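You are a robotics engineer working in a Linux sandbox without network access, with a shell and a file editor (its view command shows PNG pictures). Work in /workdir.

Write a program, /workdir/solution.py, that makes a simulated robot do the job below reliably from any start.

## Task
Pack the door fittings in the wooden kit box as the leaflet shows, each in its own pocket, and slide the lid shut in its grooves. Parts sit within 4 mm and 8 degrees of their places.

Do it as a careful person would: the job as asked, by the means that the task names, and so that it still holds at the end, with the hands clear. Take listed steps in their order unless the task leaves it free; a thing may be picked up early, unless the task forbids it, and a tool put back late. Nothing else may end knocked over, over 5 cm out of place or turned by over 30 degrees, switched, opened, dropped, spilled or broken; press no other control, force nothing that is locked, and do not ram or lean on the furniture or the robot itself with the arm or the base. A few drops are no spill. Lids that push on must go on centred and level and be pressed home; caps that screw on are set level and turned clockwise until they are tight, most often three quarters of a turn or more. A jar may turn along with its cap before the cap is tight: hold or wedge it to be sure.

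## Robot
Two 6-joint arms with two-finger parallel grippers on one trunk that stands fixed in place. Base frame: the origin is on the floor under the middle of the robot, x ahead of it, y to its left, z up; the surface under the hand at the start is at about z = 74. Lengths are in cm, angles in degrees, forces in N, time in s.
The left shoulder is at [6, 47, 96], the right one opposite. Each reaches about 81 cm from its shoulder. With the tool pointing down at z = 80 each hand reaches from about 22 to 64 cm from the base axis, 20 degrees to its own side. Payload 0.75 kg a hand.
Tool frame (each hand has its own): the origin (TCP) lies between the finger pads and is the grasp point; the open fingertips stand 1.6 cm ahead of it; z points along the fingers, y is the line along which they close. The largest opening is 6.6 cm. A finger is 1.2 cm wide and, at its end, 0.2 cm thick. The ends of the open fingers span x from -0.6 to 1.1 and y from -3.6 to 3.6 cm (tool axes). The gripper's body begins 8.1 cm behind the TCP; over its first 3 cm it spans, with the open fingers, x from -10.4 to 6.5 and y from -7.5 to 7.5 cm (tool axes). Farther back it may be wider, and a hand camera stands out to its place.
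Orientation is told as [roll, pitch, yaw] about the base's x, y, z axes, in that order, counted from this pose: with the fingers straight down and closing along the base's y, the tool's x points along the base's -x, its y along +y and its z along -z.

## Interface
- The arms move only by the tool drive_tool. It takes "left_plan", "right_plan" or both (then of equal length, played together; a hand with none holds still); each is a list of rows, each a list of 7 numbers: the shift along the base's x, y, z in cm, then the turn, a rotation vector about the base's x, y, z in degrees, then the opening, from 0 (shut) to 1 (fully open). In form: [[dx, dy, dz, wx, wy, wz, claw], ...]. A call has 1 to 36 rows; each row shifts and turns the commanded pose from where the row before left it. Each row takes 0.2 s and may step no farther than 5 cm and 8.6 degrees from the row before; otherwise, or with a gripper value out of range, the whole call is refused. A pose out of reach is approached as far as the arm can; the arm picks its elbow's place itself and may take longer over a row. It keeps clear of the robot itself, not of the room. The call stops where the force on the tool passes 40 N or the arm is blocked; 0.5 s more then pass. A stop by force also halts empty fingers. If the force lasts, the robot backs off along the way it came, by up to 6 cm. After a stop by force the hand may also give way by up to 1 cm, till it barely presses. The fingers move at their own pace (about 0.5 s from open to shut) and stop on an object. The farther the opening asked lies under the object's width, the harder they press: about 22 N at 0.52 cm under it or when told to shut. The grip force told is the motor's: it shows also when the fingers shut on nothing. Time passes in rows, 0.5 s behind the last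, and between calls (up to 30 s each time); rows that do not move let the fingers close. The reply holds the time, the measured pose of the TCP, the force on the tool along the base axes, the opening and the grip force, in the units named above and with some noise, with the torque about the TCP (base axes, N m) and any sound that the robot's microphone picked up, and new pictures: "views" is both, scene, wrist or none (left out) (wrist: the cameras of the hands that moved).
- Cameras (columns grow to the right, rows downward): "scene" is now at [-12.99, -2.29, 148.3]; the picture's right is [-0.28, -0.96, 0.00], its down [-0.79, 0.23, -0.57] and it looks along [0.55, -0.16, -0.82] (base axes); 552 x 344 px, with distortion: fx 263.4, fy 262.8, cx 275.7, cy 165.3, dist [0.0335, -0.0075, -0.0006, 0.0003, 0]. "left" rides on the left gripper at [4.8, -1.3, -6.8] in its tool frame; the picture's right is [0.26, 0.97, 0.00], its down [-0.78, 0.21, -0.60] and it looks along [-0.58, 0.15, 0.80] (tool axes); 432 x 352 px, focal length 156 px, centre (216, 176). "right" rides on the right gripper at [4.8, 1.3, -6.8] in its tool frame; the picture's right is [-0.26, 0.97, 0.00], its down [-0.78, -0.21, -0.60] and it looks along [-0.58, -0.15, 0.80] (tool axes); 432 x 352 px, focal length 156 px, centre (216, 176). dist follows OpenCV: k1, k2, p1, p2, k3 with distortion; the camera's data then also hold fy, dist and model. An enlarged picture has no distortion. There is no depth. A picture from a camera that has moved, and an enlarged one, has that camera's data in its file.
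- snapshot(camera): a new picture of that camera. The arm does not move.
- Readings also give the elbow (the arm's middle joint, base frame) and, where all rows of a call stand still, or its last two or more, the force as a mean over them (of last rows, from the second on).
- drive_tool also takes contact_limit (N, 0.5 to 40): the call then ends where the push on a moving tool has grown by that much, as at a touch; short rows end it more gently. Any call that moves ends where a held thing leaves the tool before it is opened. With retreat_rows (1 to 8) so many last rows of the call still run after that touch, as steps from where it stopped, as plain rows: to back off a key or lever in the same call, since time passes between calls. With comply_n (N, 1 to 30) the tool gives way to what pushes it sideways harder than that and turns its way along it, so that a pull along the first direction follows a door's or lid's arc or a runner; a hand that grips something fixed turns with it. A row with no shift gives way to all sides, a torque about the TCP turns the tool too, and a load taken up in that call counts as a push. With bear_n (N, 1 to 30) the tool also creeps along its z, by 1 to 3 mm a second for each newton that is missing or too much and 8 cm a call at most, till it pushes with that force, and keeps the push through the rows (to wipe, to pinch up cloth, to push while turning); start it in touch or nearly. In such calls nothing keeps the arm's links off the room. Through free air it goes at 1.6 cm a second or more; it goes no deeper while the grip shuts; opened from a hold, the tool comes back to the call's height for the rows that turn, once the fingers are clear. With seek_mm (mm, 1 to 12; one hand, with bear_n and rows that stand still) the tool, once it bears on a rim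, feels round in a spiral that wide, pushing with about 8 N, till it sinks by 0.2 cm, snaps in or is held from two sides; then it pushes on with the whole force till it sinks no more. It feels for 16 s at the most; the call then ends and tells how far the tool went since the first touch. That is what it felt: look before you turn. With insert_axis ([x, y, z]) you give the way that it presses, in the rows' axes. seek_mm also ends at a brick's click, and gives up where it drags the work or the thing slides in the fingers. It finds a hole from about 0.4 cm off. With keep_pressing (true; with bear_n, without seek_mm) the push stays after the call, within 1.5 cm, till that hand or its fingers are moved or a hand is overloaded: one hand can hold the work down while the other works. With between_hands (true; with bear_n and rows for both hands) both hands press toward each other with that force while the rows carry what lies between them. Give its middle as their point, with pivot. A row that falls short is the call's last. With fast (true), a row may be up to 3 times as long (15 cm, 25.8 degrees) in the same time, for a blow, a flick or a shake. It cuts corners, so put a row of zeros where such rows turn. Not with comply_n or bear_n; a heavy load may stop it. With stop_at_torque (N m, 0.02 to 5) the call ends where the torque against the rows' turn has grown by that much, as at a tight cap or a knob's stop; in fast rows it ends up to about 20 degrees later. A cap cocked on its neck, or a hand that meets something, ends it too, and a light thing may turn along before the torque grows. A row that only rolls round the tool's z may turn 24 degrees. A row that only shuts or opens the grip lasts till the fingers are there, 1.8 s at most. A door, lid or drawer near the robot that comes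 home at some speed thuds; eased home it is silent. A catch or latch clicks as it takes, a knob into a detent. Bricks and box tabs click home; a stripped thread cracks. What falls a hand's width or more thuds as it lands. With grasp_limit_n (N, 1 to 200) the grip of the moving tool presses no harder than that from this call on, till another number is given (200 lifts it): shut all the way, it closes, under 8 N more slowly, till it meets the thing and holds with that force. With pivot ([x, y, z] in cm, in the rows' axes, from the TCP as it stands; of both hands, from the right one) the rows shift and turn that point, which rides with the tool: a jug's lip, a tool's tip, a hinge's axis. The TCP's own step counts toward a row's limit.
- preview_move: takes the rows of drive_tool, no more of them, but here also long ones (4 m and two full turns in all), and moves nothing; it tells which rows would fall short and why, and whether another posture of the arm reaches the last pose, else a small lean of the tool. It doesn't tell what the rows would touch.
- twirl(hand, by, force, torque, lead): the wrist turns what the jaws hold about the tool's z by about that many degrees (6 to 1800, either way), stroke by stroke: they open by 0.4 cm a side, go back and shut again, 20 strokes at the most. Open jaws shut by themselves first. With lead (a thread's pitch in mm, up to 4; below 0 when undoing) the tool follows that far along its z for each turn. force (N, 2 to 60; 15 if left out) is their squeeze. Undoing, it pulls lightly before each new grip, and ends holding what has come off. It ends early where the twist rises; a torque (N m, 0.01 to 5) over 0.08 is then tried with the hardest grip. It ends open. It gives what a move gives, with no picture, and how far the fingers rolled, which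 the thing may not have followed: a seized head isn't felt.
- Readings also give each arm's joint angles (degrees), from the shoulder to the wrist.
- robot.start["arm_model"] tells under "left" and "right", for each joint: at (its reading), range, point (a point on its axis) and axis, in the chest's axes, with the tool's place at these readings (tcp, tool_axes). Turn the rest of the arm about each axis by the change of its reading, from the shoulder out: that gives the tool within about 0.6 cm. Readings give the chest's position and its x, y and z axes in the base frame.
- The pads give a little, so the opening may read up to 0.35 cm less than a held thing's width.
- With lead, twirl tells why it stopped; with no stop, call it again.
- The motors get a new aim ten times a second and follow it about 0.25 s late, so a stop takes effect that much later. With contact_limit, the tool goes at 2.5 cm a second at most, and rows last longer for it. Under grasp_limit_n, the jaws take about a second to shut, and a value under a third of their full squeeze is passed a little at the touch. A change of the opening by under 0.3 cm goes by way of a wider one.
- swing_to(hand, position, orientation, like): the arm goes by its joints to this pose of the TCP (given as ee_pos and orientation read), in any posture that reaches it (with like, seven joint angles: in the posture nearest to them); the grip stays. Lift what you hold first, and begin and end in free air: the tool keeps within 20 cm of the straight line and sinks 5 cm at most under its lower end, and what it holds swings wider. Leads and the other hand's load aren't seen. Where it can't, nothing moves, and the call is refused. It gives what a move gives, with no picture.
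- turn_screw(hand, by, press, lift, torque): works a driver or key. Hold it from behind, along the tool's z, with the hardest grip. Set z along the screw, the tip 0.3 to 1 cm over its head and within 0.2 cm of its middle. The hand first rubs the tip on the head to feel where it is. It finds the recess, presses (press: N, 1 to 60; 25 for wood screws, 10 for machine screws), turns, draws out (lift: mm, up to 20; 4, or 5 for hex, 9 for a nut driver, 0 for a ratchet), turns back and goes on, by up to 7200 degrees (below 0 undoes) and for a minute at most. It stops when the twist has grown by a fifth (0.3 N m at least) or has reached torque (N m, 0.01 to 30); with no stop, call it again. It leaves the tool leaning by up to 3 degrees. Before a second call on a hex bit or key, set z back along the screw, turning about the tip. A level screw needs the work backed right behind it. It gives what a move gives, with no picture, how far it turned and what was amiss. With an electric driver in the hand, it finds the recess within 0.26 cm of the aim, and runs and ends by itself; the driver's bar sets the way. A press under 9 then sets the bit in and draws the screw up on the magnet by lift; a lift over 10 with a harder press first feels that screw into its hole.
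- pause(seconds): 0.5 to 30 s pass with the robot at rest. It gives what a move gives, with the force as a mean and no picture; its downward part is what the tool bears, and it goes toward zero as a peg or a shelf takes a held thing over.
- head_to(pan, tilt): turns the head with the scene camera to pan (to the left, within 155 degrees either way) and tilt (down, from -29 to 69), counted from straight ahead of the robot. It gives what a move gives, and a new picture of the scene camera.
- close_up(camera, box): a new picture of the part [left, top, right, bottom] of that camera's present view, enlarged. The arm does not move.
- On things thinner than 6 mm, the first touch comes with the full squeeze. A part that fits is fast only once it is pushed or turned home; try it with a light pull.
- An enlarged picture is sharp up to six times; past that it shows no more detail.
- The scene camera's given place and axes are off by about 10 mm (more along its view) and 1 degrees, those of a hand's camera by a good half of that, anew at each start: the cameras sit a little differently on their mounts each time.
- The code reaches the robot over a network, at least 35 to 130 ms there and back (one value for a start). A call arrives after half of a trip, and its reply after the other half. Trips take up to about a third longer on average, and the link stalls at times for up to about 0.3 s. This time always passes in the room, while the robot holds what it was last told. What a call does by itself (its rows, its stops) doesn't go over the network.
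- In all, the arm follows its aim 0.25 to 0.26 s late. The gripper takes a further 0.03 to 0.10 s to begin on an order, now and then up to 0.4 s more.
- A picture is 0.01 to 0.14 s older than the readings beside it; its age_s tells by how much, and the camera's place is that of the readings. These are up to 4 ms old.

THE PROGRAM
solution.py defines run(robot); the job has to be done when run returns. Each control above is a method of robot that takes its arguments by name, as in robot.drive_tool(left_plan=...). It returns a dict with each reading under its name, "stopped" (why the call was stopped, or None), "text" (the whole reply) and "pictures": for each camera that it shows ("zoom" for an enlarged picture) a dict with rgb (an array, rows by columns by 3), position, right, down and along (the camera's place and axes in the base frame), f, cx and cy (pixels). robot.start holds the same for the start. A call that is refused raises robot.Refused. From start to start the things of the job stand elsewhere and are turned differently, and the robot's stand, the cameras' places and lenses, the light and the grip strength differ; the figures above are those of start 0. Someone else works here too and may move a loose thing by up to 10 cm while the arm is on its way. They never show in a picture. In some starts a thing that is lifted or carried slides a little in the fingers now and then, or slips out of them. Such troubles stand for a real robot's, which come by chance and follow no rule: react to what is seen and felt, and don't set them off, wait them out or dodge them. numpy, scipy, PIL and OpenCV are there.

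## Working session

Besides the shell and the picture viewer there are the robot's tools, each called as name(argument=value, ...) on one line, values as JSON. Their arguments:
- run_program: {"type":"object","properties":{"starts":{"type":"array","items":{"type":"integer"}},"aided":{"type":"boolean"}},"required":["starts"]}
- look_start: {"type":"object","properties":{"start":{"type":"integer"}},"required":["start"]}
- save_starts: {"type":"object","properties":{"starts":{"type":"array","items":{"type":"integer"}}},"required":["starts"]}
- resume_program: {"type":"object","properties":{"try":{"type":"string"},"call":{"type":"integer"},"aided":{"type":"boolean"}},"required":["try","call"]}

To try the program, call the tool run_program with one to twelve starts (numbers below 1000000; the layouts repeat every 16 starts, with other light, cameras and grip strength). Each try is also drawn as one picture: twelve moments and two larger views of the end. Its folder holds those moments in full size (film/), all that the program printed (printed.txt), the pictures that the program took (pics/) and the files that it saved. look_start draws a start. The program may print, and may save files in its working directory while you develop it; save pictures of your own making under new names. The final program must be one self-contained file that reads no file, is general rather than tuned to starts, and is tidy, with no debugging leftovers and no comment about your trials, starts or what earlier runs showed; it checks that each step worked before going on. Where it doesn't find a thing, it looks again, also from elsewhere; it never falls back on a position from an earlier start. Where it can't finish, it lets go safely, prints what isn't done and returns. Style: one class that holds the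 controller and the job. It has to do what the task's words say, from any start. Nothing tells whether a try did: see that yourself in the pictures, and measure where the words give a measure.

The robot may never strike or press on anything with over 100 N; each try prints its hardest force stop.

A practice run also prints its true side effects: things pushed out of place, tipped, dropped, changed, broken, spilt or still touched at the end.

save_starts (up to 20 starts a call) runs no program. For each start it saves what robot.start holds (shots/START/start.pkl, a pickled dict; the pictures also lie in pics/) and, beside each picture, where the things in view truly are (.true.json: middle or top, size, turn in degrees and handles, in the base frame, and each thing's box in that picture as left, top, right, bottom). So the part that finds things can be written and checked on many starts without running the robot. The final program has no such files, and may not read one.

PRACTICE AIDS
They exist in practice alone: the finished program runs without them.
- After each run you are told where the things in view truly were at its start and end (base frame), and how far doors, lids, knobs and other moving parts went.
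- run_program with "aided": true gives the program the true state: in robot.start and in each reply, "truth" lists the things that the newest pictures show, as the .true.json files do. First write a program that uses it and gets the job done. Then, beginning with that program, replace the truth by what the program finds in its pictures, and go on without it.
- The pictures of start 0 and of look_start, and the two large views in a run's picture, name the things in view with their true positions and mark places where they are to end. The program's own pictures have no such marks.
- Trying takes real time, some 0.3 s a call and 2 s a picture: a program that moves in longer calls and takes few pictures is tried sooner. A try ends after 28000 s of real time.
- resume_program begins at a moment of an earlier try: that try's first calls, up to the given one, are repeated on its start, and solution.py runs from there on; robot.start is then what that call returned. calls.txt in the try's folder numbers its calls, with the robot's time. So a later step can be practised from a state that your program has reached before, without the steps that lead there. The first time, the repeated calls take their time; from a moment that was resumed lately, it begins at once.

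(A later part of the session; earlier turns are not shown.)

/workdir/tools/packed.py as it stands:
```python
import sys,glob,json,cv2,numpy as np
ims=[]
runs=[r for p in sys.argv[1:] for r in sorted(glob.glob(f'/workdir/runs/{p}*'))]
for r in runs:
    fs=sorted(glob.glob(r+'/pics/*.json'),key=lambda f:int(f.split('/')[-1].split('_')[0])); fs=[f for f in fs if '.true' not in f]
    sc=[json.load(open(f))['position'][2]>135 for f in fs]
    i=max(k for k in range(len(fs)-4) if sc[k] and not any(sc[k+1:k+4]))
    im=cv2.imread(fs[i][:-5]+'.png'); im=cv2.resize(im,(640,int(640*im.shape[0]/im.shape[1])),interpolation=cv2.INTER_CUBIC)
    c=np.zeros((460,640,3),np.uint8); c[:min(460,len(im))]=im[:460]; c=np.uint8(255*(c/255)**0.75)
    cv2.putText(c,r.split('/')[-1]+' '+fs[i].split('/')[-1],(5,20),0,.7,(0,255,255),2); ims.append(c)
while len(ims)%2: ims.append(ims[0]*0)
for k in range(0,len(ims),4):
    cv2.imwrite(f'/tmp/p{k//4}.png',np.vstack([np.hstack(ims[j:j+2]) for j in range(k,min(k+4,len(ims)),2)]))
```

run_program(starts=[200,201,202,203,204,205,206,207])

```text
start 200: the program ran to its end; ended at 880 s after 405 calls; force stops 0; side effects: none; picture: runs/043_start200/film.png
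truly, at the start (base frame, cm): wooden kit box middle [59.0, -6.5, 77.4], turned -85.0 degrees; sliding lid middle [37.2, -4.0, 75.2], turned -91.0 degrees; wall spacer middle [33.6, 16.6, 75.9], turned -40.0 degrees; wall spacer middle [71.1, 20.9, 75.9], turned 149.0 degrees; wall spacer middle [45.4, 18.4, 75.9], turned -1.0 degrees; wall spacer middle [39.9, 19.2, 75.9], turned -46.0 degrees; coach screw middle [29.1, 19.5, 74.6], turned 1.0 degrees; coach screw middle [64.7, 16.9, 74.6], turned 28.0 degrees; coach screw middle [46.3, 29.2, 74.6], turned 166.0 degrees; coach screw middle [33.0, 28.5, 74.6], turned -168.0 degrees; track stop middle [31.0, -23.4, 75.8], turned 19.0 degrees; track stop middle [69.3, -44.9, 75.8], turned 50.0 degrees; anti-jump disc middle [43.7, -28.5, 74.9], turned -30.0 degrees; anti-jump disc middle [46.2, -34.8, 74.9], turned 140.0 degrees; floor guide middle [64.1, -28.5, 75.7], turned -45.0 degrees; wax pot middle [28.9, -38.3, 76.3], turned 108.0 degrees
truly, at the end (base frame, cm): wooden kit box middle [47.9, -8.5, 77.4], turned -89.0 degrees; sliding lid middle [47.5, -8.4, 80.8], turned -89.0 degrees; wall spacer middle [53.4, -6.3, 76.5], turned -136.0 degrees; wall spacer middle [53.4, -11.0, 76.5], turned 159.0 degrees; wall spacer middle [53.2, 2.9, 76.5], turned -135.0 degrees; wall spacer middle [53.3, -1.8, 76.5], turned -90.0 degrees; track stop middle [48.1, -11.2, 76.4], turned -89.0 degrees; wax pot middle [53.3, -18.4, 76.9], turned -179.0 degrees
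Setback: the wax pot is not where it was
Done: all fittings are in their pockets and the lid is shut.

start 201: the program ran to its end; ended at 784 s after 359 calls; force stops 0; side effects: none; picture: runs/043_start201/film.png
truly, at the start (base frame, cm): wooden kit box middle [58.2, 7.2, 77.4], turned -92.0 degrees; sliding lid middle [36.7, 5.4, 75.2], turned -90.0 degrees; wall spacer middle [30.9, 37.7, 75.9], turned 80.0 degrees; wall spacer middle [32.4, 31.0, 75.9], turned -169.0 degrees; wall spacer middle [64.1, 25.8, 75.9], turned -176.0 degrees; wall spacer middle [44.1, 37.8, 75.9], turned -133.0 degrees; coach screw middle [53.0, 40.0, 76.0], turned -92.0 degrees; coach screw middle [60.0, 38.9, 74.6], turned -171.0 degrees; coach screw middle [42.2, 25.7, 74.6], turned -44.0 degrees; coach screw middle [63.1, 31.2, 74.6], turned 79.0 degrees; track stop middle [72.9, -17.4, 75.8], turned -11.0 degrees; track stop middle [45.0, -19.6, 75.8], turned -51.0 degrees; anti-jump disc middle [55.3, -12.2, 74.9], turned -39.0 degrees; anti-jump disc middle [61.0, -31.5, 74.9], turned 88.0 degrees; floor guide middle [56.8, -22.0, 75.7], turned 39.0 degrees; wax pot middle [44.5, -32.0, 76.3], turned -101.0 degrees
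truly, at the end (base frame, cm): wooden kit box middle [47.9, -2.4, 77.4], turned -87.0 degrees; sliding lid middle [47.5, -2.4, 80.8], turned -87.0 degrees; wall spacer middle [52.9, 9.0, 76.5], turned -57.0 degrees; wall spacer middle [53.2, -0.2, 76.5], turned -163.0 degrees; wall spacer middle [53.5, -4.9, 76.5], turned 174.0 degrees; wall spacer middle [53.1, 4.4, 76.5], turned -157.0 degrees; coach screw middle [43.6, 9.1, 76.0], turned -87.0 degrees; coach screw middle [44.1, 0.7, 76.0], turned -87.0 degrees; track stop middle [48.5, -12.3, 76.4], turned 93.0 degrees; track stop middle [48.2, -5.2, 76.4], turned -87.0 degrees; anti-jump disc middle [42.9, -8.9, 76.1], turned 86.0 degrees; anti-jump disc middle [42.6, -3.8, 76.1], turned 112.0 degrees; floor guide middle [43.2, -14.0, 76.3], turned -87.0 degrees; wax pot middle [53.6, -12.2, 76.9], turned -47.0 degrees
Done: all fittings are in their pockets and the lid is shut.

start 202: the program ran to its end; ended at 855 s after 384 calls; force stops 0; side effects: none; picture: runs/043_start202/film.png
truly, at the start (base frame, cm): wooden kit box middle [59.6, 6.9, 77.4], turned -96.0 degrees; sliding lid middle [36.5, 7.3, 75.2], turned -90.0 degrees; wall spacer middle [31.1, 40.8, 75.9], turned -1.0 degrees; wall spacer middle [44.7, 35.6, 75.9], turned 11.0 degrees; wall spacer middle [44.0, 29.2, 75.9], turned -8.0 degrees; wall spacer middle [37.0, 25.5, 75.9], turned 27.0 degrees; coach screw middle [31.3, 27.2, 74.6], turned -3.0 degrees; coach screw middle [55.3, 41.7, 74.6], turned 86.0 degrees; coach screw middle [35.0, 34.3, 74.6], turned -76.0 degrees; coach screw middle [61.5, 31.3, 74.6], turned -49.0 degrees; track stop middle [53.0, -13.5, 75.8], turned -121.0 degrees; track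 stop middle [68.7, -18.1, 75.8], turned -11.0 degrees; anti-jump disc middle [44.4, -29.8, 74.9], turned -13.0 degrees; anti-jump disc middle [42.5, -17.9, 74.9], turned -13.0 degrees; floor guide middle [51.8, -23.4, 75.7], turned 158.0 degrees; wax pot middle [36.5, -12.0, 76.3], turned 153.0 degrees
truly, at the end (base frame, cm): wooden kit box middle [49.0, -4.6, 77.4], turned -87.0 degrees; sliding lid middle [48.6, -4.6, 80.8], turned -87.0 degrees; wall spacer middle [54.6, -6.9, 76.5], turned -20.0 degrees; wall spacer middle [54.3, -2.3, 76.5], turned -12.0 degrees; wall spacer middle [54.1, 2.3, 76.5], turned -35.0 degrees; wall spacer middle [53.8, 6.9, 76.5], turned -113.0 degrees; coach screw middle [45.1, -1.5, 76.0], turned -87.0 degrees; coach screw middle [44.6, 6.9, 76.0], turned -87.0 degrees; track stop middle [49.3, -7.4, 76.4], turned -87.0 degrees; track stop middle [49.7, -14.5, 76.4], turned 93.0 degrees; anti-jump disc middle [44.0, -11.2, 76.1], turned 15.0 degrees; anti-jump disc middle [43.8, -6.2, 76.1], turned -10.0 degrees; floor guide middle [44.4, -16.2, 76.3], turned 93.0 degrees; wax pot middle [54.8, -14.4, 76.9], turned -136.0 degrees
Setback: stopped in row 8 (right hand): the held thing left the tool; the commanded pose is now the measured one
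Done: all fittings are in their pockets and the lid is shut.

start 203: the program ran to its end; ended at 1005 s after 453 calls; force stops 0; side effects: none; picture: runs/043_start203/film.png
truly, at the start (base frame, cm): wooden kit box middle [61.3, 8.1, 77.4], turned -93.0 degrees; sliding lid middle [38.0, 5.5, 75.2], turned -98.0 degrees; wall spacer middle [29.3, 28.8, 75.9], turned 140.0 degrees; wall spacer middle [45.3, 25.0, 75.9], turned 97.0 degrees; wall spacer middle [35.8, 27.1, 75.9], turned 115.0 degrees; wall spacer middle [41.4, 37.3, 75.9], turned 145.0 degrees; coach screw middle [53.6, 41.5, 74.6], turned 106.0 degrees; coach screw middle [43.2, 29.9, 74.6], turned 75.0 degrees; coach screw middle [62.7, 30.7, 74.6], turned 6.0 degrees; coach screw middle [32.5, 39.1, 74.6], turned 60.0 degrees; track stop middle [57.0, -12.6, 75.8], turned -8.0 degrees; track stop middle [51.6, -23.5, 75.8], turned 44.0 degrees; anti-jump disc middle [46.5, -15.3, 74.9], turned 62.0 degrees; anti-jump disc middle [40.4, -29.8, 74.9], turned -32.0 degrees; floor guide middle [38.2, -18.3, 75.7], turned 40.0 degrees; wax pot middle [31.6, -33.3, 76.3], turned -164.0 degrees
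truly, at the end (base frame, cm): wooden kit box middle [48.4, -1.9, 77.4], turned -88.0 degrees; sliding lid middle [48.0, -1.8, 80.8], turned -88.0 degrees; wall spacer middle [53.9, -4.4, 76.5], turned 86.0 degrees; wall spacer middle [53.4, 9.5, 76.5], turned -39.0 degrees; wall spacer middle [53.8, 0.4, 76.5], turned 109.0 degrees; wall spacer middle [53.5, 4.9, 76.5], turned 119.0 degrees; coach screw middle [44.5, 1.4, 76.0], turned -88.0 degrees; track stop middle [48.9, -11.8, 76.4], turned 92.0 degrees; track stop middle [48.6, -4.7, 76.4], turned -88.0 degrees; anti-jump disc middle [43.2, -8.5, 76.1], turned 116.0 degrees; anti-jump disc middle [43.1, -3.4, 76.1], turned -9.0 degrees; floor guide middle [43.5, -13.3, 76.3], turned -88.0 degrees; wax pot middle [54.0, -11.7, 76.9], turned -86.0 degrees
Setback: the coach screw does not find its pocket
Setback: stopped in row 8 (right hand): the held thing left the tool; the commanded pose is now the measured one
Done: all fittings are in their pockets and the lid is shut.

start 204: the program ran to its end; ended at 986 s after 427 calls; force stops 0; side effects: none; picture: runs/043_start204/film.png
truly, at the start (base frame, cm): wooden kit box middle [59.5, -11.7, 77.4], turned -83.0 degrees; sliding lid middle [36.9, -10.7, 75.2], turned -91.0 degrees; wall spacer middle [35.2, 16.1, 75.9], turned 121.0 degrees; wall spacer middle [30.9, 9.8, 75.9], turned 144.0 degrees; wall spacer middle [47.3, 22.8, 75.9], turned 111.0 degrees; wall spacer middle [41.3, 8.7, 75.9], turned 110.0 degrees; coach screw middle [38.6, 23.6, 74.6], turned 89.0 degrees; coach screw middle [42.6, 15.1, 74.6], turned 70.0 degrees; coach screw middle [67.3, 12.3, 74.6], turned -48.0 degrees; coach screw middle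 [46.0, 27.8, 74.6], turned -88.0 degrees; track stop middle [55.8, -34.9, 75.8], turned -31.0 degrees; track stop middle [63.6, -40.8, 75.8], turned -102.0 degrees; anti-jump disc middle [49.3, -42.9, 74.9], turned 127.0 degrees; anti-jump disc middle [31.5, -31.3, 74.9], turned -99.0 degrees; floor guide middle [37.5, -47.1, 75.7], turned 168.0 degrees; wax pot middle [41.3, -40.8, 76.3], turned 0.0 degrees
truly, at the end (base frame, cm): wooden kit box middle [48.2, -8.0, 77.4], turned -89.0 degrees; sliding lid middle [47.7, -8.0, 80.8], turned -89.0 degrees; wall spacer middle [53.6, -5.9, 76.5], turned 71.0 degrees; wall spacer middle [53.5, -1.4, 76.5], turned 59.0 degrees; wall spacer middle [53.6, -10.6, 76.5], turned 154.0 degrees; track stop middle [48.3, -10.8, 76.4], turned -89.0 degrees; track stop middle [48.5, -17.9, 76.4], turned 91.0 degrees; floor guide middle [43.1, -19.3, 76.3], turned 91.0 degrees; wax pot middle [53.5, -18.0, 76.9], turned 72.0 degrees
Setback: there is no way to grip the coach screw
Done: all fittings are in their pockets and the lid is shut.

start 205: the program ran to its end; ended at 890 s after 421 calls; force stops 0; side effects: none; picture: runs/043_start205/film.png
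truly, at the start (base frame, cm): wooden kit box middle [54.8, 6.8, 77.4], turned -95.0 degrees; sliding lid middle [32.5, 5.1, 75.2], turned -87.0 degrees; wall spacer middle [26.7, 24.8, 75.9], turned -16.0 degrees; wall spacer middle [26.7, 33.0, 75.9], turned -55.0 degrees; wall spacer middle [32.6, 26.5, 75.9], turned -110.0 degrees; wall spacer middle [26.8, 39.0, 75.9], turned -61.0 degrees; coach screw middle [48.2, 42.6, 76.0], turned -90.0 degrees; coach screw middle [37.5, 38.3, 74.6], turned -87.0 degrees; coach screw middle [55.8, 36.5, 74.6], turned 160.0 degrees; coach screw middle [42.6, 29.7, 74.6], turned -126.0 degrees; track stop middle [41.7, -28.8, 75.8], turned -48.0 degrees; track stop middle [50.1, -14.1, 75.8], turned -121.0 degrees; anti-jump disc middle [29.6, -28.0, 74.9], turned 158.0 degrees; anti-jump disc middle [70.1, -19.8, 74.9], turned -106.0 degrees; floor guide middle [41.2, -17.7, 75.7], turned 92.0 degrees; wax pot middle [28.0, -19.4, 76.3], turned 145.0 degrees
truly, at the end (base frame, cm): wooden kit box middle [48.7, -0.8, 77.4], turned -89.0 degrees; sliding lid middle [48.3, -0.8, 80.8], turned -89.0 degrees; wall spacer middle [54.2, 1.2, 76.5], turned -11.0 degrees; wall spacer middle [54.2, -3.3, 76.5], turned -135.0 degrees; coach screw middle [44.9, 5.4, 76.0], turned -88.0 degrees; coach screw middle [45.1, 2.6, 76.0], turned -89.0 degrees; track stop middle [49.0, -3.5, 76.4], turned -89.0 degrees; track stop middle [49.1, -10.7, 76.4], turned 91.0 degrees; anti-jump disc middle [43.4, -2.1, 76.1], turned -168.0 degrees; anti-jump disc middle [43.5, -7.2, 76.1], turned 45.0 degrees; floor guide middle [43.7, -12.2, 76.3], turned 91.0 degrees; wax pot middle [54.2, -10.6, 76.9], turned -156.0 degrees; screw rest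 middle [48.3, 37.7, 75.0], turned -90.0 degrees; nylon wheel middle [29.0, -80.5, 74.9], turned -90.0 degrees; nylon wheel middle [29.8, -90.0, 74.9], turned -90.0 degrees
Done: all fittings are in their pockets and the lid is shut.

start 206: the program ran to its end; ended at 943 s after 414 calls; force stops 0; side effects: none; picture: runs/043_start206/film.png
truly, at the start (base frame, cm): wooden kit box middle [58.8, -9.5, 77.4], turned -84.0 degrees; sliding lid middle [37.3, -6.2, 75.2], turned -90.0 degrees; wall spacer middle [39.4, 13.0, 75.9], turned 75.0 degrees; wall spacer middle [41.1, 20.1, 75.9], turned -44.0 degrees; wall spacer middle [28.3, 13.6, 75.9], turned 14.0 degrees; wall spacer middle [39.6, 30.4, 75.9], turned -162.0 degrees; coach screw middle [50.7, 31.8, 74.6], turned -83.0 degrees; coach screw middle [59.8, 20.6, 74.6], turned -5.0 degrees; coach screw middle [34.0, 23.1, 74.6], turned -128.0 degrees; coach screw middle [53.2, 17.4, 76.0], turned -90.0 degrees; track stop middle [33.3, -30.6, 75.8], turned 100.0 degrees; track stop middle [48.1, -40.6, 75.8], turned -49.0 degrees; anti-jump disc middle [31.7, -41.2, 74.9], turned -166.0 degrees; anti-jump disc middle [40.0, -41.5, 74.9], turned -161.0 degrees; floor guide middle [49.8, -32.0, 75.7], turned -103.0 degrees; wax pot middle [68.5, -32.3, 76.3], turned 64.0 degrees
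truly, at the end (base frame, cm): wooden kit box middle [49.2, -8.4, 77.4], turned -88.0 degrees; sliding lid middle [48.8, -8.4, 80.8], turned -88.0 degrees; wall spacer middle [54.6, -6.2, 76.5], turned 156.0 degrees; wall spacer middle [54.4, -1.6, 76.5], turned 161.0 degrees; coach screw middle [45.2, -2.3, 76.0], turned -88.0 degrees; coach screw middle [45.3, -5.1, 76.0], turned -88.0 degrees; coach screw middle [45.0, 3.3, 76.0], turned -88.0 degrees; coach screw middle [45.1, 0.5, 76.0], turned -88.0 degrees; track stop middle [49.7, -18.3, 76.4], turned 92.0 degrees; track stop middle [49.4, -11.2, 76.4], turned -88.0 degrees; anti-jump disc middle [43.9, -9.8, 76.1], turned 112.0 degrees; anti-jump disc middle [44.1, -14.9, 76.1], turned 158.0 degrees; floor guide middle [44.3, -19.8, 76.3], turned 92.0 degrees; wax pot middle [54.8, -18.2, 76.9], turned -18.0 degrees
Setback: the track stop is not where it was
Done: all fittings are in their pockets and the lid is shut.

start 207: the program ran to its end; ended at 856 s after 374 calls; force stops 0; side effects: none; picture: runs/043_start207/film.png
truly, at the start (base frame, cm): wooden kit box middle [59.7, -4.5, 77.4], turned -94.0 degrees; sliding lid middle [37.7, -6.3, 75.2], turned -90.0 degrees; wall spacer middle [43.2, 21.2, 75.9], turned -55.0 degrees; wall spacer middle [43.3, 13.7, 75.9], turned 1.0 degrees; wall spacer middle [32.5, 27.2, 75.9], turned 36.0 degrees; wall spacer middle [36.8, 20.8, 75.9], turned -116.0 degrees; coach screw middle [55.3, 28.1, 76.0], turned -94.0 degrees; coach screw middle [62.9, 14.4, 74.6], turned -79.0 degrees; coach screw middle [44.4, 30.7, 74.6], turned 72.0 degrees; coach screw middle [63.2, 23.4, 74.6], turned 171.0 degrees; track stop middle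 [63.8, -43.1, 75.8], turned 149.0 degrees; track stop middle [54.7, -32.0, 75.8], turned -165.0 degrees; anti-jump disc middle [32.2, -28.0, 74.9], turned 1.0 degrees; anti-jump disc middle [45.3, -43.1, 74.9], turned 132.0 degrees; floor guide middle [50.7, -25.1, 75.7], turned 45.0 degrees; wax pot middle [69.2, -37.0, 76.3], turned -81.0 degrees
truly, at the end (base frame, cm): wooden kit box middle [48.8, -8.4, 77.4], turned -88.0 degrees; sliding lid middle [48.4, -8.4, 80.8], turned -88.0 degrees; wall spacer middle [54.3, -10.8, 76.5], turned 66.0 degrees; wall spacer middle [54.2, -6.3, 76.5], turned -18.0 degrees; wall spacer middle [54.0, 2.9, 76.5], turned 108.0 degrees; coach screw middle [44.8, 0.5, 76.0], turned -88.0 degrees; coach screw middle [45.0, -5.1, 76.0], turned -88.0 degrees; coach screw middle [44.9, -2.3, 76.0], turned -89.0 degrees; coach screw middle [44.8, 3.2, 76.0], turned -88.0 degrees; track stop middle [49.3, -18.2, 76.4], turned 91.0 degrees; track stop middle [49.1, -11.2, 76.4], turned -89.0 degrees; anti-jump disc middle [43.6, -14.9, 76.1], turned 95.0 degrees; anti-jump disc middle [43.5, -9.9, 76.1], turned 179.0 degrees; floor guide middle [43.9, -19.8, 76.3], turned -88.0 degrees; wax pot middle [54.3, -18.3, 76.9], turned -138.0 degrees
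Setback: the anti-jump disc is not where it was
Done: all fittings are in their pockets and the lid is shut.
```

```bash
cd /workdir && python3 tools/packed.py 043 && ls /tmp/p*.png
```

```text
/tmp/p0.png
/tmp/p1.png
```

View /tmp/p0.png

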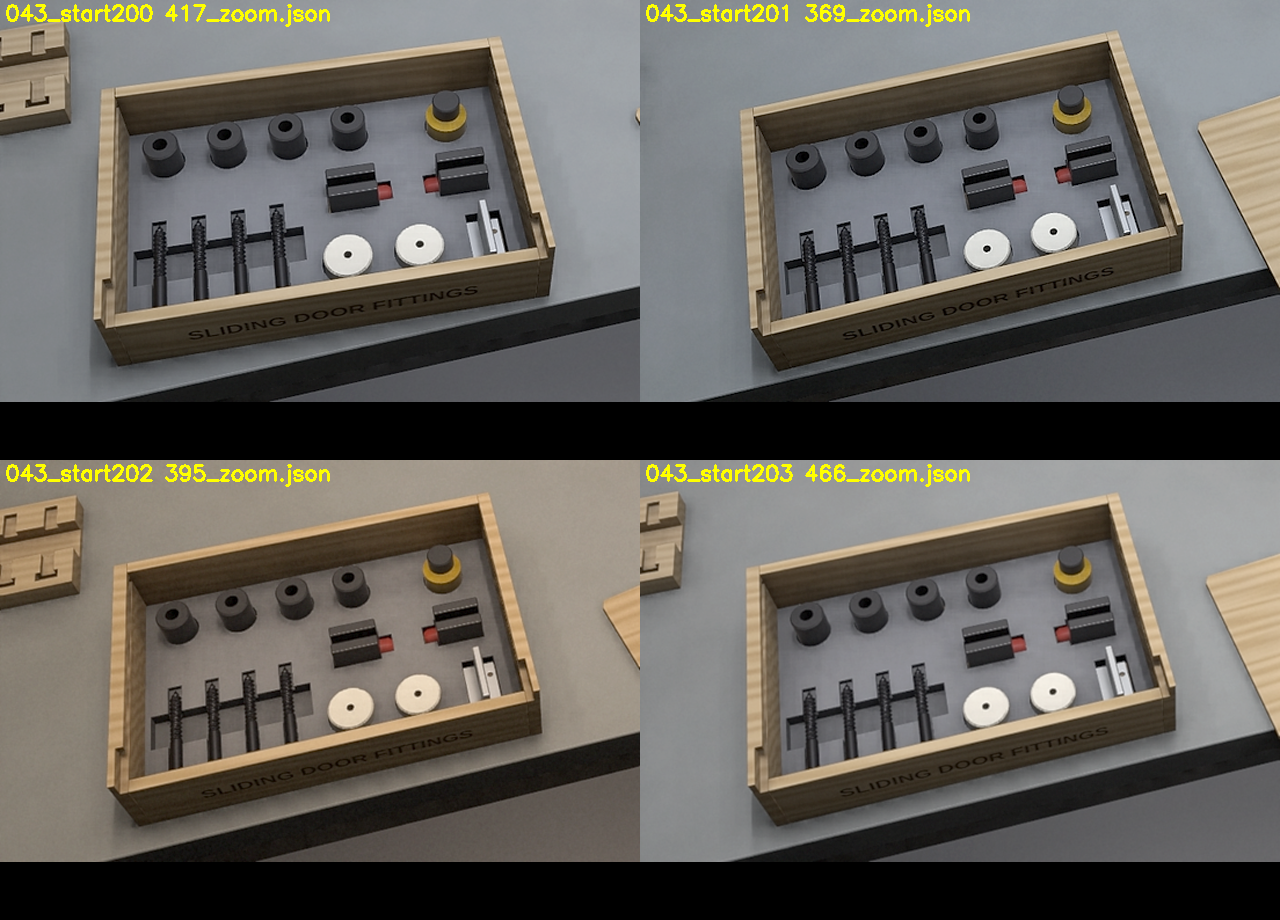

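View /tmp/p1.png

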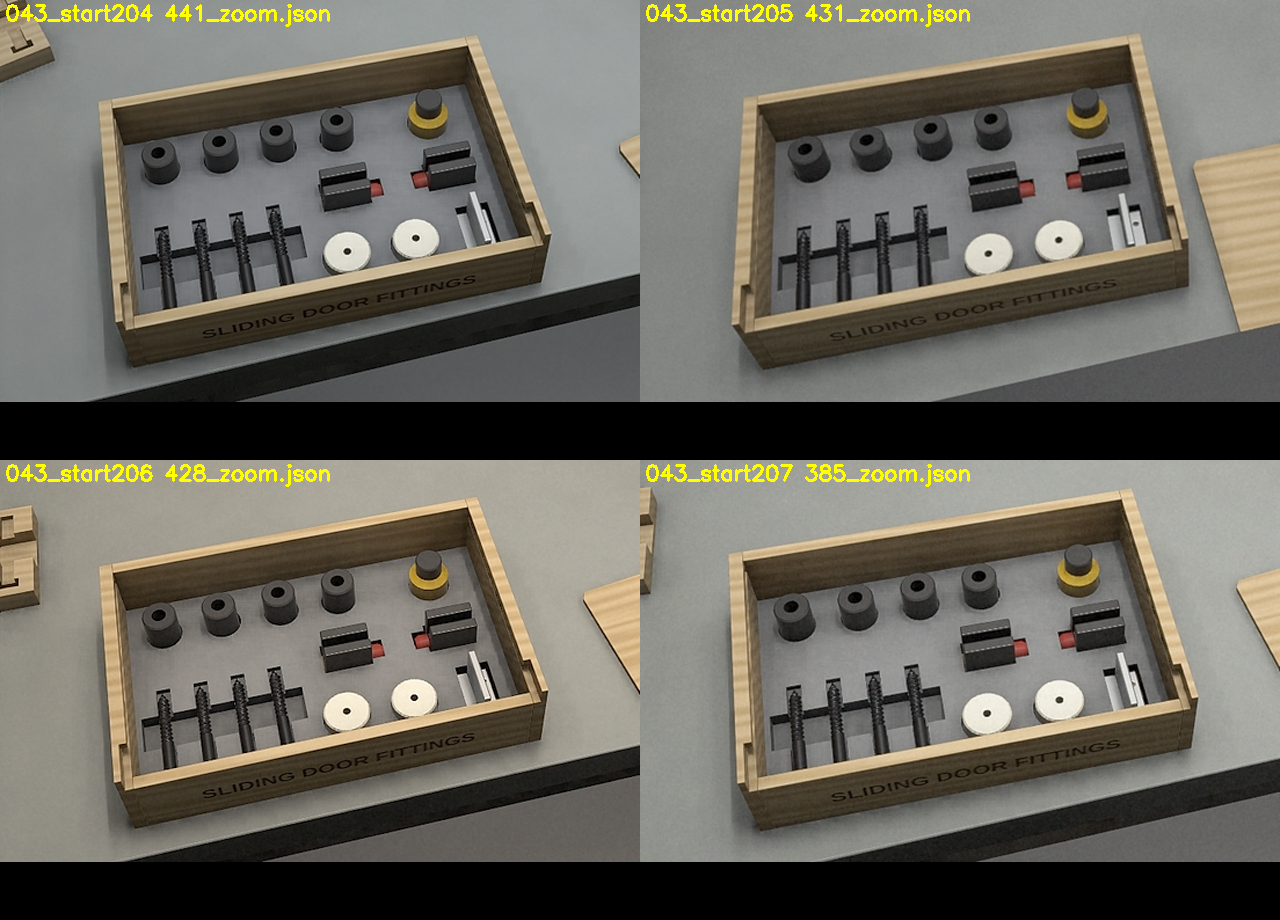

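run_program(starts=[208,209,210,211,212,213,214,215])

```text
start 208: the program ran to its end; ended at 962 s after 439 calls; force stops 0; side effects: none; picture: runs/044_start208/film.png
truly, at the start (base frame, cm): wooden kit box middle [59.1, -4.6, 77.4], turned -87.0 degrees; sliding lid middle [36.0, -5.3, 75.2], turned -91.0 degrees; wall spacer middle [29.4, 29.0, 75.9], turned -141.0 degrees; wall spacer middle [34.7, 28.0, 75.9], turned -63.0 degrees; wall spacer middle [28.2, 12.9, 75.9], turned 19.0 degrees; wall spacer middle [40.1, 25.1, 75.9], turned -42.0 degrees; coach screw middle [54.6, 25.0, 75.2], turned 173.0 degrees; coach screw middle [43.0, 16.6, 74.6], turned 124.0 degrees; coach screw middle [57.6, 32.1, 74.6], turned -91.0 degrees; coach screw middle [60.5, 13.4, 74.6], turned 89.0 degrees; track stop middle [40.0, -32.8, 75.8], turned -47.0 degrees; track stop middle [32.8, -35.4, 75.8], turned -106.0 degrees; anti-jump disc middle [56.2, -25.3, 74.9], turned 16.0 degrees; anti-jump disc middle [58.2, -35.0, 74.9], turned -40.0 degrees; floor guide middle [70.1, -43.5, 75.7], turned -75.0 degrees; wax pot middle [66.6, -24.4, 76.3], turned 95.0 degrees
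truly, at the end (base frame, cm): wooden kit box middle [48.7, -8.2, 77.4], turned -90.0 degrees; sliding lid middle [48.3, -8.1, 80.8], turned -90.0 degrees; wall spacer middle [54.3, -6.2, 76.5], turned -134.0 degrees; wall spacer middle [54.2, -10.8, 76.5], turned -70.0 degrees; wall spacer middle [54.2, -1.6, 76.5], turned -87.0 degrees; coach screw middle [45.0, -2.1, 76.0], turned -90.0 degrees; coach screw middle [45.1, 0.8, 76.0], turned -90.0 degrees; coach screw middle [45.0, 3.6, 76.0], turned -90.0 degrees; coach screw middle [45.1, -4.8, 76.0], turned -90.0 degrees; track stop middle [48.8, -18.2, 76.4], turned 90.0 degrees; track stop middle [48.8, -11.0, 76.4], turned -90.0 degrees; anti-jump disc middle [43.4, -9.4, 76.1], turned 19.0 degrees; floor guide middle [43.4, -19.5, 76.3], turned -90.0 degrees; wax pot middle [53.9, -18.2, 76.9], turned 69.0 degrees
Done: all fittings are in their pockets and the lid is shut.

start 209: the program ran to its end; ended at 1314 s after 580 calls; force stops 1, the hardest at 42 N; side effects: none; picture: runs/044_start209/film.png
truly, at the start (base frame, cm): wooden kit box middle [61.1, -4.4, 77.4], turned 88.0 degrees; sliding lid middle [36.2, -4.5, 75.2], turned -89.0 degrees; wall spacer middle [33.6, 21.5, 75.9], turned 154.0 degrees; wall spacer middle [43.5, 19.3, 75.9], turned -159.0 degrees; wall spacer middle [30.0, 15.2, 75.9], turned -120.0 degrees; wall spacer middle [43.0, 13.7, 75.9], turned -45.0 degrees; coach screw middle [33.9, 26.9, 74.6], turned -97.0 degrees; coach screw middle [62.2, 20.8, 74.6], turned -103.0 degrees; coach screw middle [49.0, 32.7, 74.6], turned -79.0 degrees; coach screw middle [61.3, 13.4, 74.6], turned -86.0 degrees; track stop middle [52.4, -30.0,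 75.8], turned -150.0 degrees; track stop middle [61.0, -37.4, 75.8], turned 142.0 degrees; anti-jump disc middle [46.0, -33.1, 74.9], turned 157.0 degrees; anti-jump disc middle [65.0, -29.3, 74.9], turned -58.0 degrees; floor guide middle [50.9, -23.9, 75.7], turned 114.0 degrees; wax pot middle [37.0, -32.5, 76.3], turned -146.0 degrees
truly, at the end (base frame, cm): wooden kit box middle [35.4, -7.2, 77.4], turned 88.0 degrees; sliding lid middle [35.8, -7.3, 80.8], turned -92.0 degrees; wall spacer middle [29.6, -13.6, 76.5], turned -157.0 degrees; wall spacer middle [29.8, -9.0, 76.5], turned 142.0 degrees; wall spacer middle [29.5, -18.2, 76.5], turned 16.0 degrees; wall spacer middle [29.9, -4.4, 76.5], turned -93.0 degrees; coach screw middle [38.9, -10.8, 76.0], turned 88.0 degrees; coach screw middle [38.8, -13.6, 76.0], turned 88.0 degrees; track stop middle [35.4, 2.6, 76.4], turned -92.0 degrees; track stop middle [35.2, -4.6, 76.4], turned 88.0 degrees; anti-jump disc middle [40.6, -6.2, 76.1], turned -176.0 degrees; anti-jump disc middle [40.8, -1.2, 76.1], turned -46.0 degrees; floor guide middle [40.9, 3.8, 76.3], turned -92.0 degrees; wax pot middle [30.4, 2.9, 76.9], turned -85.0 degrees
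Setback: the coach screw does not find its pocket
Setback: the wall spacer does not find its pocket
Done: all fittings are in their pockets and the lid is shut.

start 210: the program ran to its end; ended at 901 s after 376 calls; force stops 0; side effects: none; picture: runs/044_start210/film.png
truly, at the start (base frame, cm): wooden kit box middle [64.5, -10.9, 77.4], turned -96.0 degrees; sliding lid middle [40.7, -15.9, 75.2], turned -91.0 degrees; wall spacer middle [48.2, 18.9, 75.9], turned -108.0 degrees; wall spacer middle [35.4, 23.9, 75.9], turned 99.0 degrees; wall spacer middle [38.7, 4.1, 75.9], turned -113.0 degrees; wall spacer middle [44.9, 24.5, 75.9], turned 102.0 degrees; coach screw middle [68.3, 16.7, 74.6], turned 72.0 degrees; coach screw middle [58.2, 19.2, 76.0], turned -90.0 degrees; coach screw middle [47.9, 10.7, 74.6], turned 154.0 degrees; coach screw middle [55.5, 26.5, 74.6], turned -85.0 degrees; track stop middle [60.2, -33.1, 75.8], turned 96.0 degrees; track stop middle [41.9, -36.4, 75.8], turned 17.0 degrees; anti-jump disc middle [49.6, -39.5, 74.9], turned 95.0 degrees; anti-jump disc middle [44.7, -48.6, 74.9], turned -152.0 degrees; floor guide middle [71.9, -33.5, 75.7], turned -50.0 degrees; wax pot middle [65.7, -36.9, 76.3], turned -20.0 degrees
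truly, at the end (base frame, cm): wooden kit box middle [48.1, -4.8, 77.4], turned -87.0 degrees; sliding lid middle [47.7, -4.8, 80.8], turned 93.0 degrees; wall spacer middle [53.6, -7.2, 76.5], turned -147.0 degrees; wall spacer middle [53.4, -2.5, 76.5], turned -137.0 degrees; coach screw middle [44.2, -1.7, 76.0], turned -87.0 degrees; coach screw middle [43.9, 4.0, 76.0], turned -87.0 degrees; coach screw middle [43.8, 6.9, 76.0], turned -87.0 degrees; coach screw middle [44.1, 1.2, 76.0], turned -87.0 degrees; track stop middle [48.3, -7.6, 76.4], turned -87.0 degrees; track stop middle [48.7, -14.8, 76.4], turned 93.0 degrees; anti-jump disc middle [42.8, -6.2, 76.1], turned 98.0 degrees; anti-jump disc middle [43.0, -11.3, 76.1], turned -149.0 degrees; floor guide middle [43.4, -16.3, 76.3], turned -88.0 degrees; wax pot middle [53.7, -14.6, 76.9], turned -75.0 degrees
Setback: the wax pot is not where it was
Done: all fittings are in their pockets and the lid is shut.

start 211: the program ran to its end; ended at 972 s after 417 calls; force stops 0; side effects: none; picture: runs/044_start211/film.png
truly, at the start (base frame, cm): wooden kit box middle [55.8, 0.7, 77.4], turned -93.0 degrees; sliding lid middle [34.6, -1.1, 75.2], turned -88.0 degrees; wall spacer middle [40.5, 21.2, 75.9], turned -8.0 degrees; wall spacer middle [63.7, 24.4, 75.9], turned -110.0 degrees; wall spacer middle [31.4, 27.9, 75.9], turned 32.0 degrees; wall spacer middle [29.1, 19.8, 75.9], turned -144.0 degrees; coach screw middle [48.3, 32.5, 76.0], turned -89.0 degrees; coach screw middle [48.4, 29.1, 76.0], turned -89.0 degrees; coach screw middle [44.1, 37.3, 74.6], turned -90.0 degrees; coach screw middle [39.0, 30.1, 74.6], turned -85.0 degrees; track stop middle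 [33.9, -25.4, 75.8], turned 30.0 degrees; track stop middle [39.9, -24.6, 75.8], turned -73.0 degrees; anti-jump disc middle [55.2, -24.8, 74.9], turned 11.0 degrees; anti-jump disc middle [43.8, -36.8, 74.9], turned 167.0 degrees; floor guide middle [29.7, -39.5, 75.7], turned 84.0 degrees; wax pot middle [47.0, -24.5, 76.3], turned 132.0 degrees
truly, at the end (base frame, cm): wooden kit box middle [48.7, -4.4, 77.4], turned -89.0 degrees; sliding lid middle [48.2, -4.3, 80.8], turned 91.0 degrees; wall spacer middle [54.1, 2.4, 76.5], turned -37.0 degrees; wall spacer middle [54.2, -6.9, 76.5], turned -61.0 degrees; wall spacer middle [54.0, 6.9, 76.5], turned -112.0 degrees; wall spacer middle [54.2, -2.2, 76.5], turned 136.0 degrees; coach screw middle [44.9, -1.0, 76.0], turned -89.0 degrees; coach screw middle [44.9, 7.5, 76.0], turned -90.0 degrees; track stop middle [48.9, -7.1, 76.4], turned -90.0 degrees; track stop middle [48.9, -14.3, 76.4], turned 91.0 degrees; anti-jump disc middle [43.3, -5.6, 76.1], turned 17.0 degrees; anti-jump disc middle [43.4, -10.6, 76.1], turned -159.0 degrees; floor guide middle [43.5, -15.8, 76.3], turned -90.0 degrees; wax pot middle [54.1, -14.4, 76.9], turned -169.0 degrees; nylon wheel middle [29.0, -90.5, 74.9], turned -90.0 degrees
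Setback: stopped in row 9 (right hand): the held thing left the tool; the commanded pose is now the measured one
Setback: stopped in row 10 (right hand): the held thing left the tool; the commanded pose is now the measured one
Done: all fittings are in their pockets and the lid is shut.

start 212: the program ran to its end; ended at 954 s after 422 calls; force stops 0; side effects: none; picture: runs/044_start212/film.png
truly, at the start (base frame, cm): wooden kit box middle [58.9, -8.4, 77.4], turned -89.0 degrees; sliding lid middle [37.5, -2.8, 75.2], turned -85.0 degrees; wall spacer middle [38.0, 28.8, 75.9], turned 13.0 degrees; wall spacer middle [37.5, 17.8, 75.9], turned 102.0 degrees; wall spacer middle [39.4, 24.0, 75.9], turned -131.0 degrees; wall spacer middle [42.2, 16.4, 75.9], turned 99.0 degrees; coach screw middle [46.4, 24.8, 74.6], turned -177.0 degrees; coach screw middle [53.2, 24.2, 76.0], turned -90.0 degrees; coach screw middle [63.0, 25.5, 74.6], turned 41.0 degrees; coach screw middle [61.4, 14.7, 74.6], turned -72.0 degrees; track stop middle [54.7, -36.0, 75.8], turned -92.0 degrees; track stop middle [38.7, -26.6, 75.8], turned -10.0 degrees; anti-jump disc middle [35.9, -37.9, 74.9], turned -142.0 degrees; anti-jump disc middle [46.0, -34.9, 74.9], turned 55.0 degrees; floor guide middle [49.7, -41.5, 75.7], turned -164.0 degrees; wax pot middle [56.5, -27.6, 76.3], turned -65.0 degrees
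truly, at the end (base frame, cm): wooden kit box middle [49.0, -8.3, 77.4], turned -89.0 degrees; sliding lid middle [48.6, -8.4, 80.8], turned -89.0 degrees; wall spacer middle [54.2, 3.0, 76.5], turned -145.0 degrees; wall spacer middle [54.4, -6.1, 76.5], turned 73.0 degrees; wall spacer middle [54.6, -10.7, 76.5], turned 59.0 degrees; coach screw middle [45.1, 0.6, 76.0], turned -89.0 degrees; coach screw middle [45.0, 3.4, 76.0], turned -89.0 degrees; coach screw middle [45.1, -2.3, 76.0], turned -89.0 degrees; coach screw middle [45.2, -5.1, 76.0], turned -89.0 degrees; track stop middle [49.2, -11.1, 76.4], turned -89.0 degrees; track stop middle [49.4, -18.2, 76.4], turned 91.0 degrees; anti-jump disc middle [43.7, -9.7, 76.1], turned -134.0 degrees; anti-jump disc middle [43.8, -14.7, 76.1], turned 86.0 degrees; floor guide middle [44.0, -19.7, 76.3], turned 91.0 degrees; wax pot middle [54.5, -18.2, 76.9], turned 26.0 degrees
Setback: the track stop is not where it was
Setback: the coach screw lies badly in the fingers
Done: all fittings are in their pockets and the lid is shut.

start 213: the program ran to its end; ended at 995 s after 435 calls; force stops 0; side effects: none; picture: runs/044_start213/film.png
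truly, at the start (base frame, cm): wooden kit box middle [60.8, -4.8, 77.4], turned -89.0 degrees; sliding lid middle [36.1, -5.8, 75.2], turned -90.0 degrees; wall spacer middle [34.7, 22.0, 75.9], turned -60.0 degrees; wall spacer middle [35.0, 14.2, 75.9], turned -79.0 degrees; wall spacer middle [29.8, 13.8, 75.9], turned -129.0 degrees; wall spacer middle [39.5, 28.0, 75.9], turned 141.0 degrees; coach screw middle [62.1, 27.7, 74.6], turned -160.0 degrees; coach screw middle [32.1, 29.9, 74.6], turned 103.0 degrees; coach screw middle [57.6, 16.7, 74.6], turned 141.0 degrees; coach screw middle [39.4, 19.3, 74.6], turned 0.0 degrees; track stop middle [40.3, -27.3, 75.8], turned 11.0 degrees; track stop middle [70.5, -31.9, 75.8], turned 34.0 degrees; anti-jump disc middle [54.7, -24.8, 74.9], turned -60.0 degrees; anti-jump disc middle [69.3, -47.5, 74.9], turned 97.0 degrees; floor guide middle [31.4, -35.2, 75.7], turned 4.0 degrees; wax pot middle [59.3, -37.8, 76.3], turned -177.0 degrees
truly, at the end (base frame, cm): wooden kit box middle [48.7, -8.8, 77.4], turned -91.0 degrees; sliding lid middle [48.3, -8.8, 80.8], turned -91.0 degrees; wall spacer middle [54.3, -6.9, 76.5], turned -109.0 degrees; wall spacer middle [54.2, -2.2, 76.5], turned 105.0 degrees; coach screw middle [45.1, 3.1, 76.0], turned -91.0 degrees; coach screw middle [45.0, -2.5, 76.0], turned -91.0 degrees; coach screw middle [45.0, -5.3, 76.0], turned -91.0 degrees; coach screw middle [45.0, 0.3, 76.0], turned -91.0 degrees; track stop middle [48.8, -11.5, 76.4], turned -91.0 degrees; track stop middle [48.8, -18.6, 76.4], turned 89.0 degrees; anti-jump disc middle [43.4, -9.9, 76.1], turned -45.0 degrees; anti-jump disc middle [43.3, -15.0, 76.1], turned -46.0 degrees; floor guide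 middle [43.3, -20.0, 76.3], turned -91.0 degrees; wax pot middle [53.9, -18.8, 76.9], turned -93.0 degrees
Setback: the coach screw is not where it was
Done: all fittings are in their pockets and the lid is shut.

start 214: the program ran to its end; ended at 956 s after 417 calls; force stops 0; side effects: none; picture: runs/044_start214/film.png
truly, at the start (base frame, cm): wooden kit box middle [54.5, -0.3, 77.4], turned -93.0 degrees; sliding lid middle [32.6, -4.1, 75.2], turned -95.0 degrees; wall spacer middle [32.5, 36.4, 75.9], turned -34.0 degrees; wall spacer middle [36.0, 27.3, 75.9], turned 162.0 degrees; wall spacer middle [40.2, 19.2, 75.9], turned -92.0 degrees; wall spacer middle [32.7, 21.5, 75.9], turned -146.0 degrees; coach screw middle [27.5, 21.1, 74.6], turned 174.0 degrees; coach screw middle [58.6, 29.8, 74.6], turned -85.0 degrees; coach screw middle [51.6, 35.2, 74.6], turned 90.0 degrees; coach screw middle [57.8, 22.9, 74.6], turned 150.0 degrees; track stop middle [58.7, -20.7, 75.8], turned 113.0 degrees; track stop middle [52.5, -38.5, 75.8], turned -114.0 degrees; anti-jump disc middle [37.0, -36.3, 74.9], turned -81.0 degrees; anti-jump disc middle [26.1, -34.1, 74.9], turned -26.0 degrees; floor guide middle [41.1, -29.4, 75.7], turned -84.0 degrees; wax pot middle [60.3, -33.5, 76.3], turned -171.0 degrees
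truly, at the end (base frame, cm): wooden kit box middle [47.9, -6.8, 77.4], turned -88.0 degrees; sliding lid middle [47.5, -6.7, 80.8], turned -88.0 degrees; wall spacer middle [53.1, 4.6, 76.5], turned -172.0 degrees; wall spacer middle [53.4, -9.2, 76.5], turned 114.0 degrees; wall spacer middle [53.4, -4.6, 76.5], turned -105.0 degrees; coach screw middle [43.9, 2.1, 76.0], turned -88.0 degrees; coach screw middle [44.0, -0.6, 76.0], turned -88.0 degrees; coach screw middle [44.2, -3.4, 76.0], turned -88.0 degrees; track stop middle [48.4, -16.7, 76.4], turned 92.0 degrees; track stop middle [48.2, -9.5, 76.4], turned -88.0 degrees; anti-jump disc middle [42.8, -13.1, 76.1], turned -44.0 degrees; anti-jump disc middle [42.7, -8.2, 76.1], turned 6.0 degrees; floor guide middle [43.1, -18.2, 76.3], turned 92.0 degrees; wax pot middle [53.5, -16.6, 76.9], turned -134.0 degrees; nylon wheel middle [29.0, -90.5, 74.9], turned -90.0 degrees
Done: all fittings are in their pockets and the lid is shut.

start 215: the program ran to its end; ended at 909 s after 408 calls; force stops 0; side effects: none; picture: runs/044_start215/film.png
truly, at the start (base frame, cm): wooden kit box middle [58.0, 6.4, 77.4], turned -87.0 degrees; sliding lid middle [35.6, 1.2, 75.2], turned -89.0 degrees; wall spacer middle [30.9, 39.8, 75.9], turned -24.0 degrees; wall spacer middle [34.7, 28.6, 75.9], turned 160.0 degrees; wall spacer middle [33.5, 21.2, 75.9], turned 99.0 degrees; wall spacer middle [39.7, 38.4, 75.9], turned 169.0 degrees; coach screw middle [63.4, 30.8, 74.6], turned 143.0 degrees; coach screw middle [52.2, 41.4, 74.6], turned 82.0 degrees; coach screw middle [40.6, 29.7, 74.6], turned 175.0 degrees; coach screw middle [42.4, 42.8, 74.6], turned -86.0 degrees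; track stop middle [56.3, -15.3, 75.8], turned 52.0 degrees; track stop middle [63.8, -18.8, 75.8], turned 162.0 degrees; anti-jump disc middle [49.0, -33.3, 74.9], turned -35.0 degrees; anti-jump disc middle [35.3, -22.4, 74.9], turned 7.0 degrees; floor guide middle [46.6, -17.5, 75.7], turned -179.0 degrees; wax pot middle [41.3, -26.3, 76.3], turned 165.0 degrees
truly, at the end (base frame, cm): wooden kit box middle [48.8, -2.1, 77.4], turned -88.0 degrees; sliding lid middle [48.4, -2.1, 80.8], turned -88.0 degrees; wall spacer middle [54.3, -4.5, 76.5], turned -102.0 degrees; wall spacer middle [54.0, 4.7, 76.5], turned 135.0 degrees; wall spacer middle [54.2, 0.1, 76.5], turned 78.0 degrees; wall spacer middle [53.9, 9.3, 76.5], turned 32.0 degrees; coach screw middle [44.9, 4.0, 76.0], turned -88.0 degrees; coach screw middle [45.1, 1.2, 76.0], turned -88.0 degrees; coach screw middle [44.8, 6.7, 76.0], turned -88.0 degrees; track stop middle [49.0, -4.9, 76.4], turned -88.0 degrees; track stop middle [49.3, -12.1, 76.4], turned 92.0 degrees; wax pot middle [54.3, -12.0, 76.9], turned -112.0 degrees
Setback: stopped in row 15 (left hand): the held thing left the tool; the commanded pose is now the measured one
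Done: all fittings are in their pockets and the lid is shut.
```

```bash
cd /workdir && python3 tools/packed.py 044 && cat runs/044_start209/printed.txt | head -20; ls runs/044_start209; grep -n -i "stopped\|force stop" runs/044_start209/calls.txt | head
```

```text
Setback: the coach screw does not find its pocket
Setback: the wall spacer does not find its pocket
Done: all fittings are in their pockets and the lid is shut.
calls.txt
film
film.png
pics
printed.txt
solution.py
```

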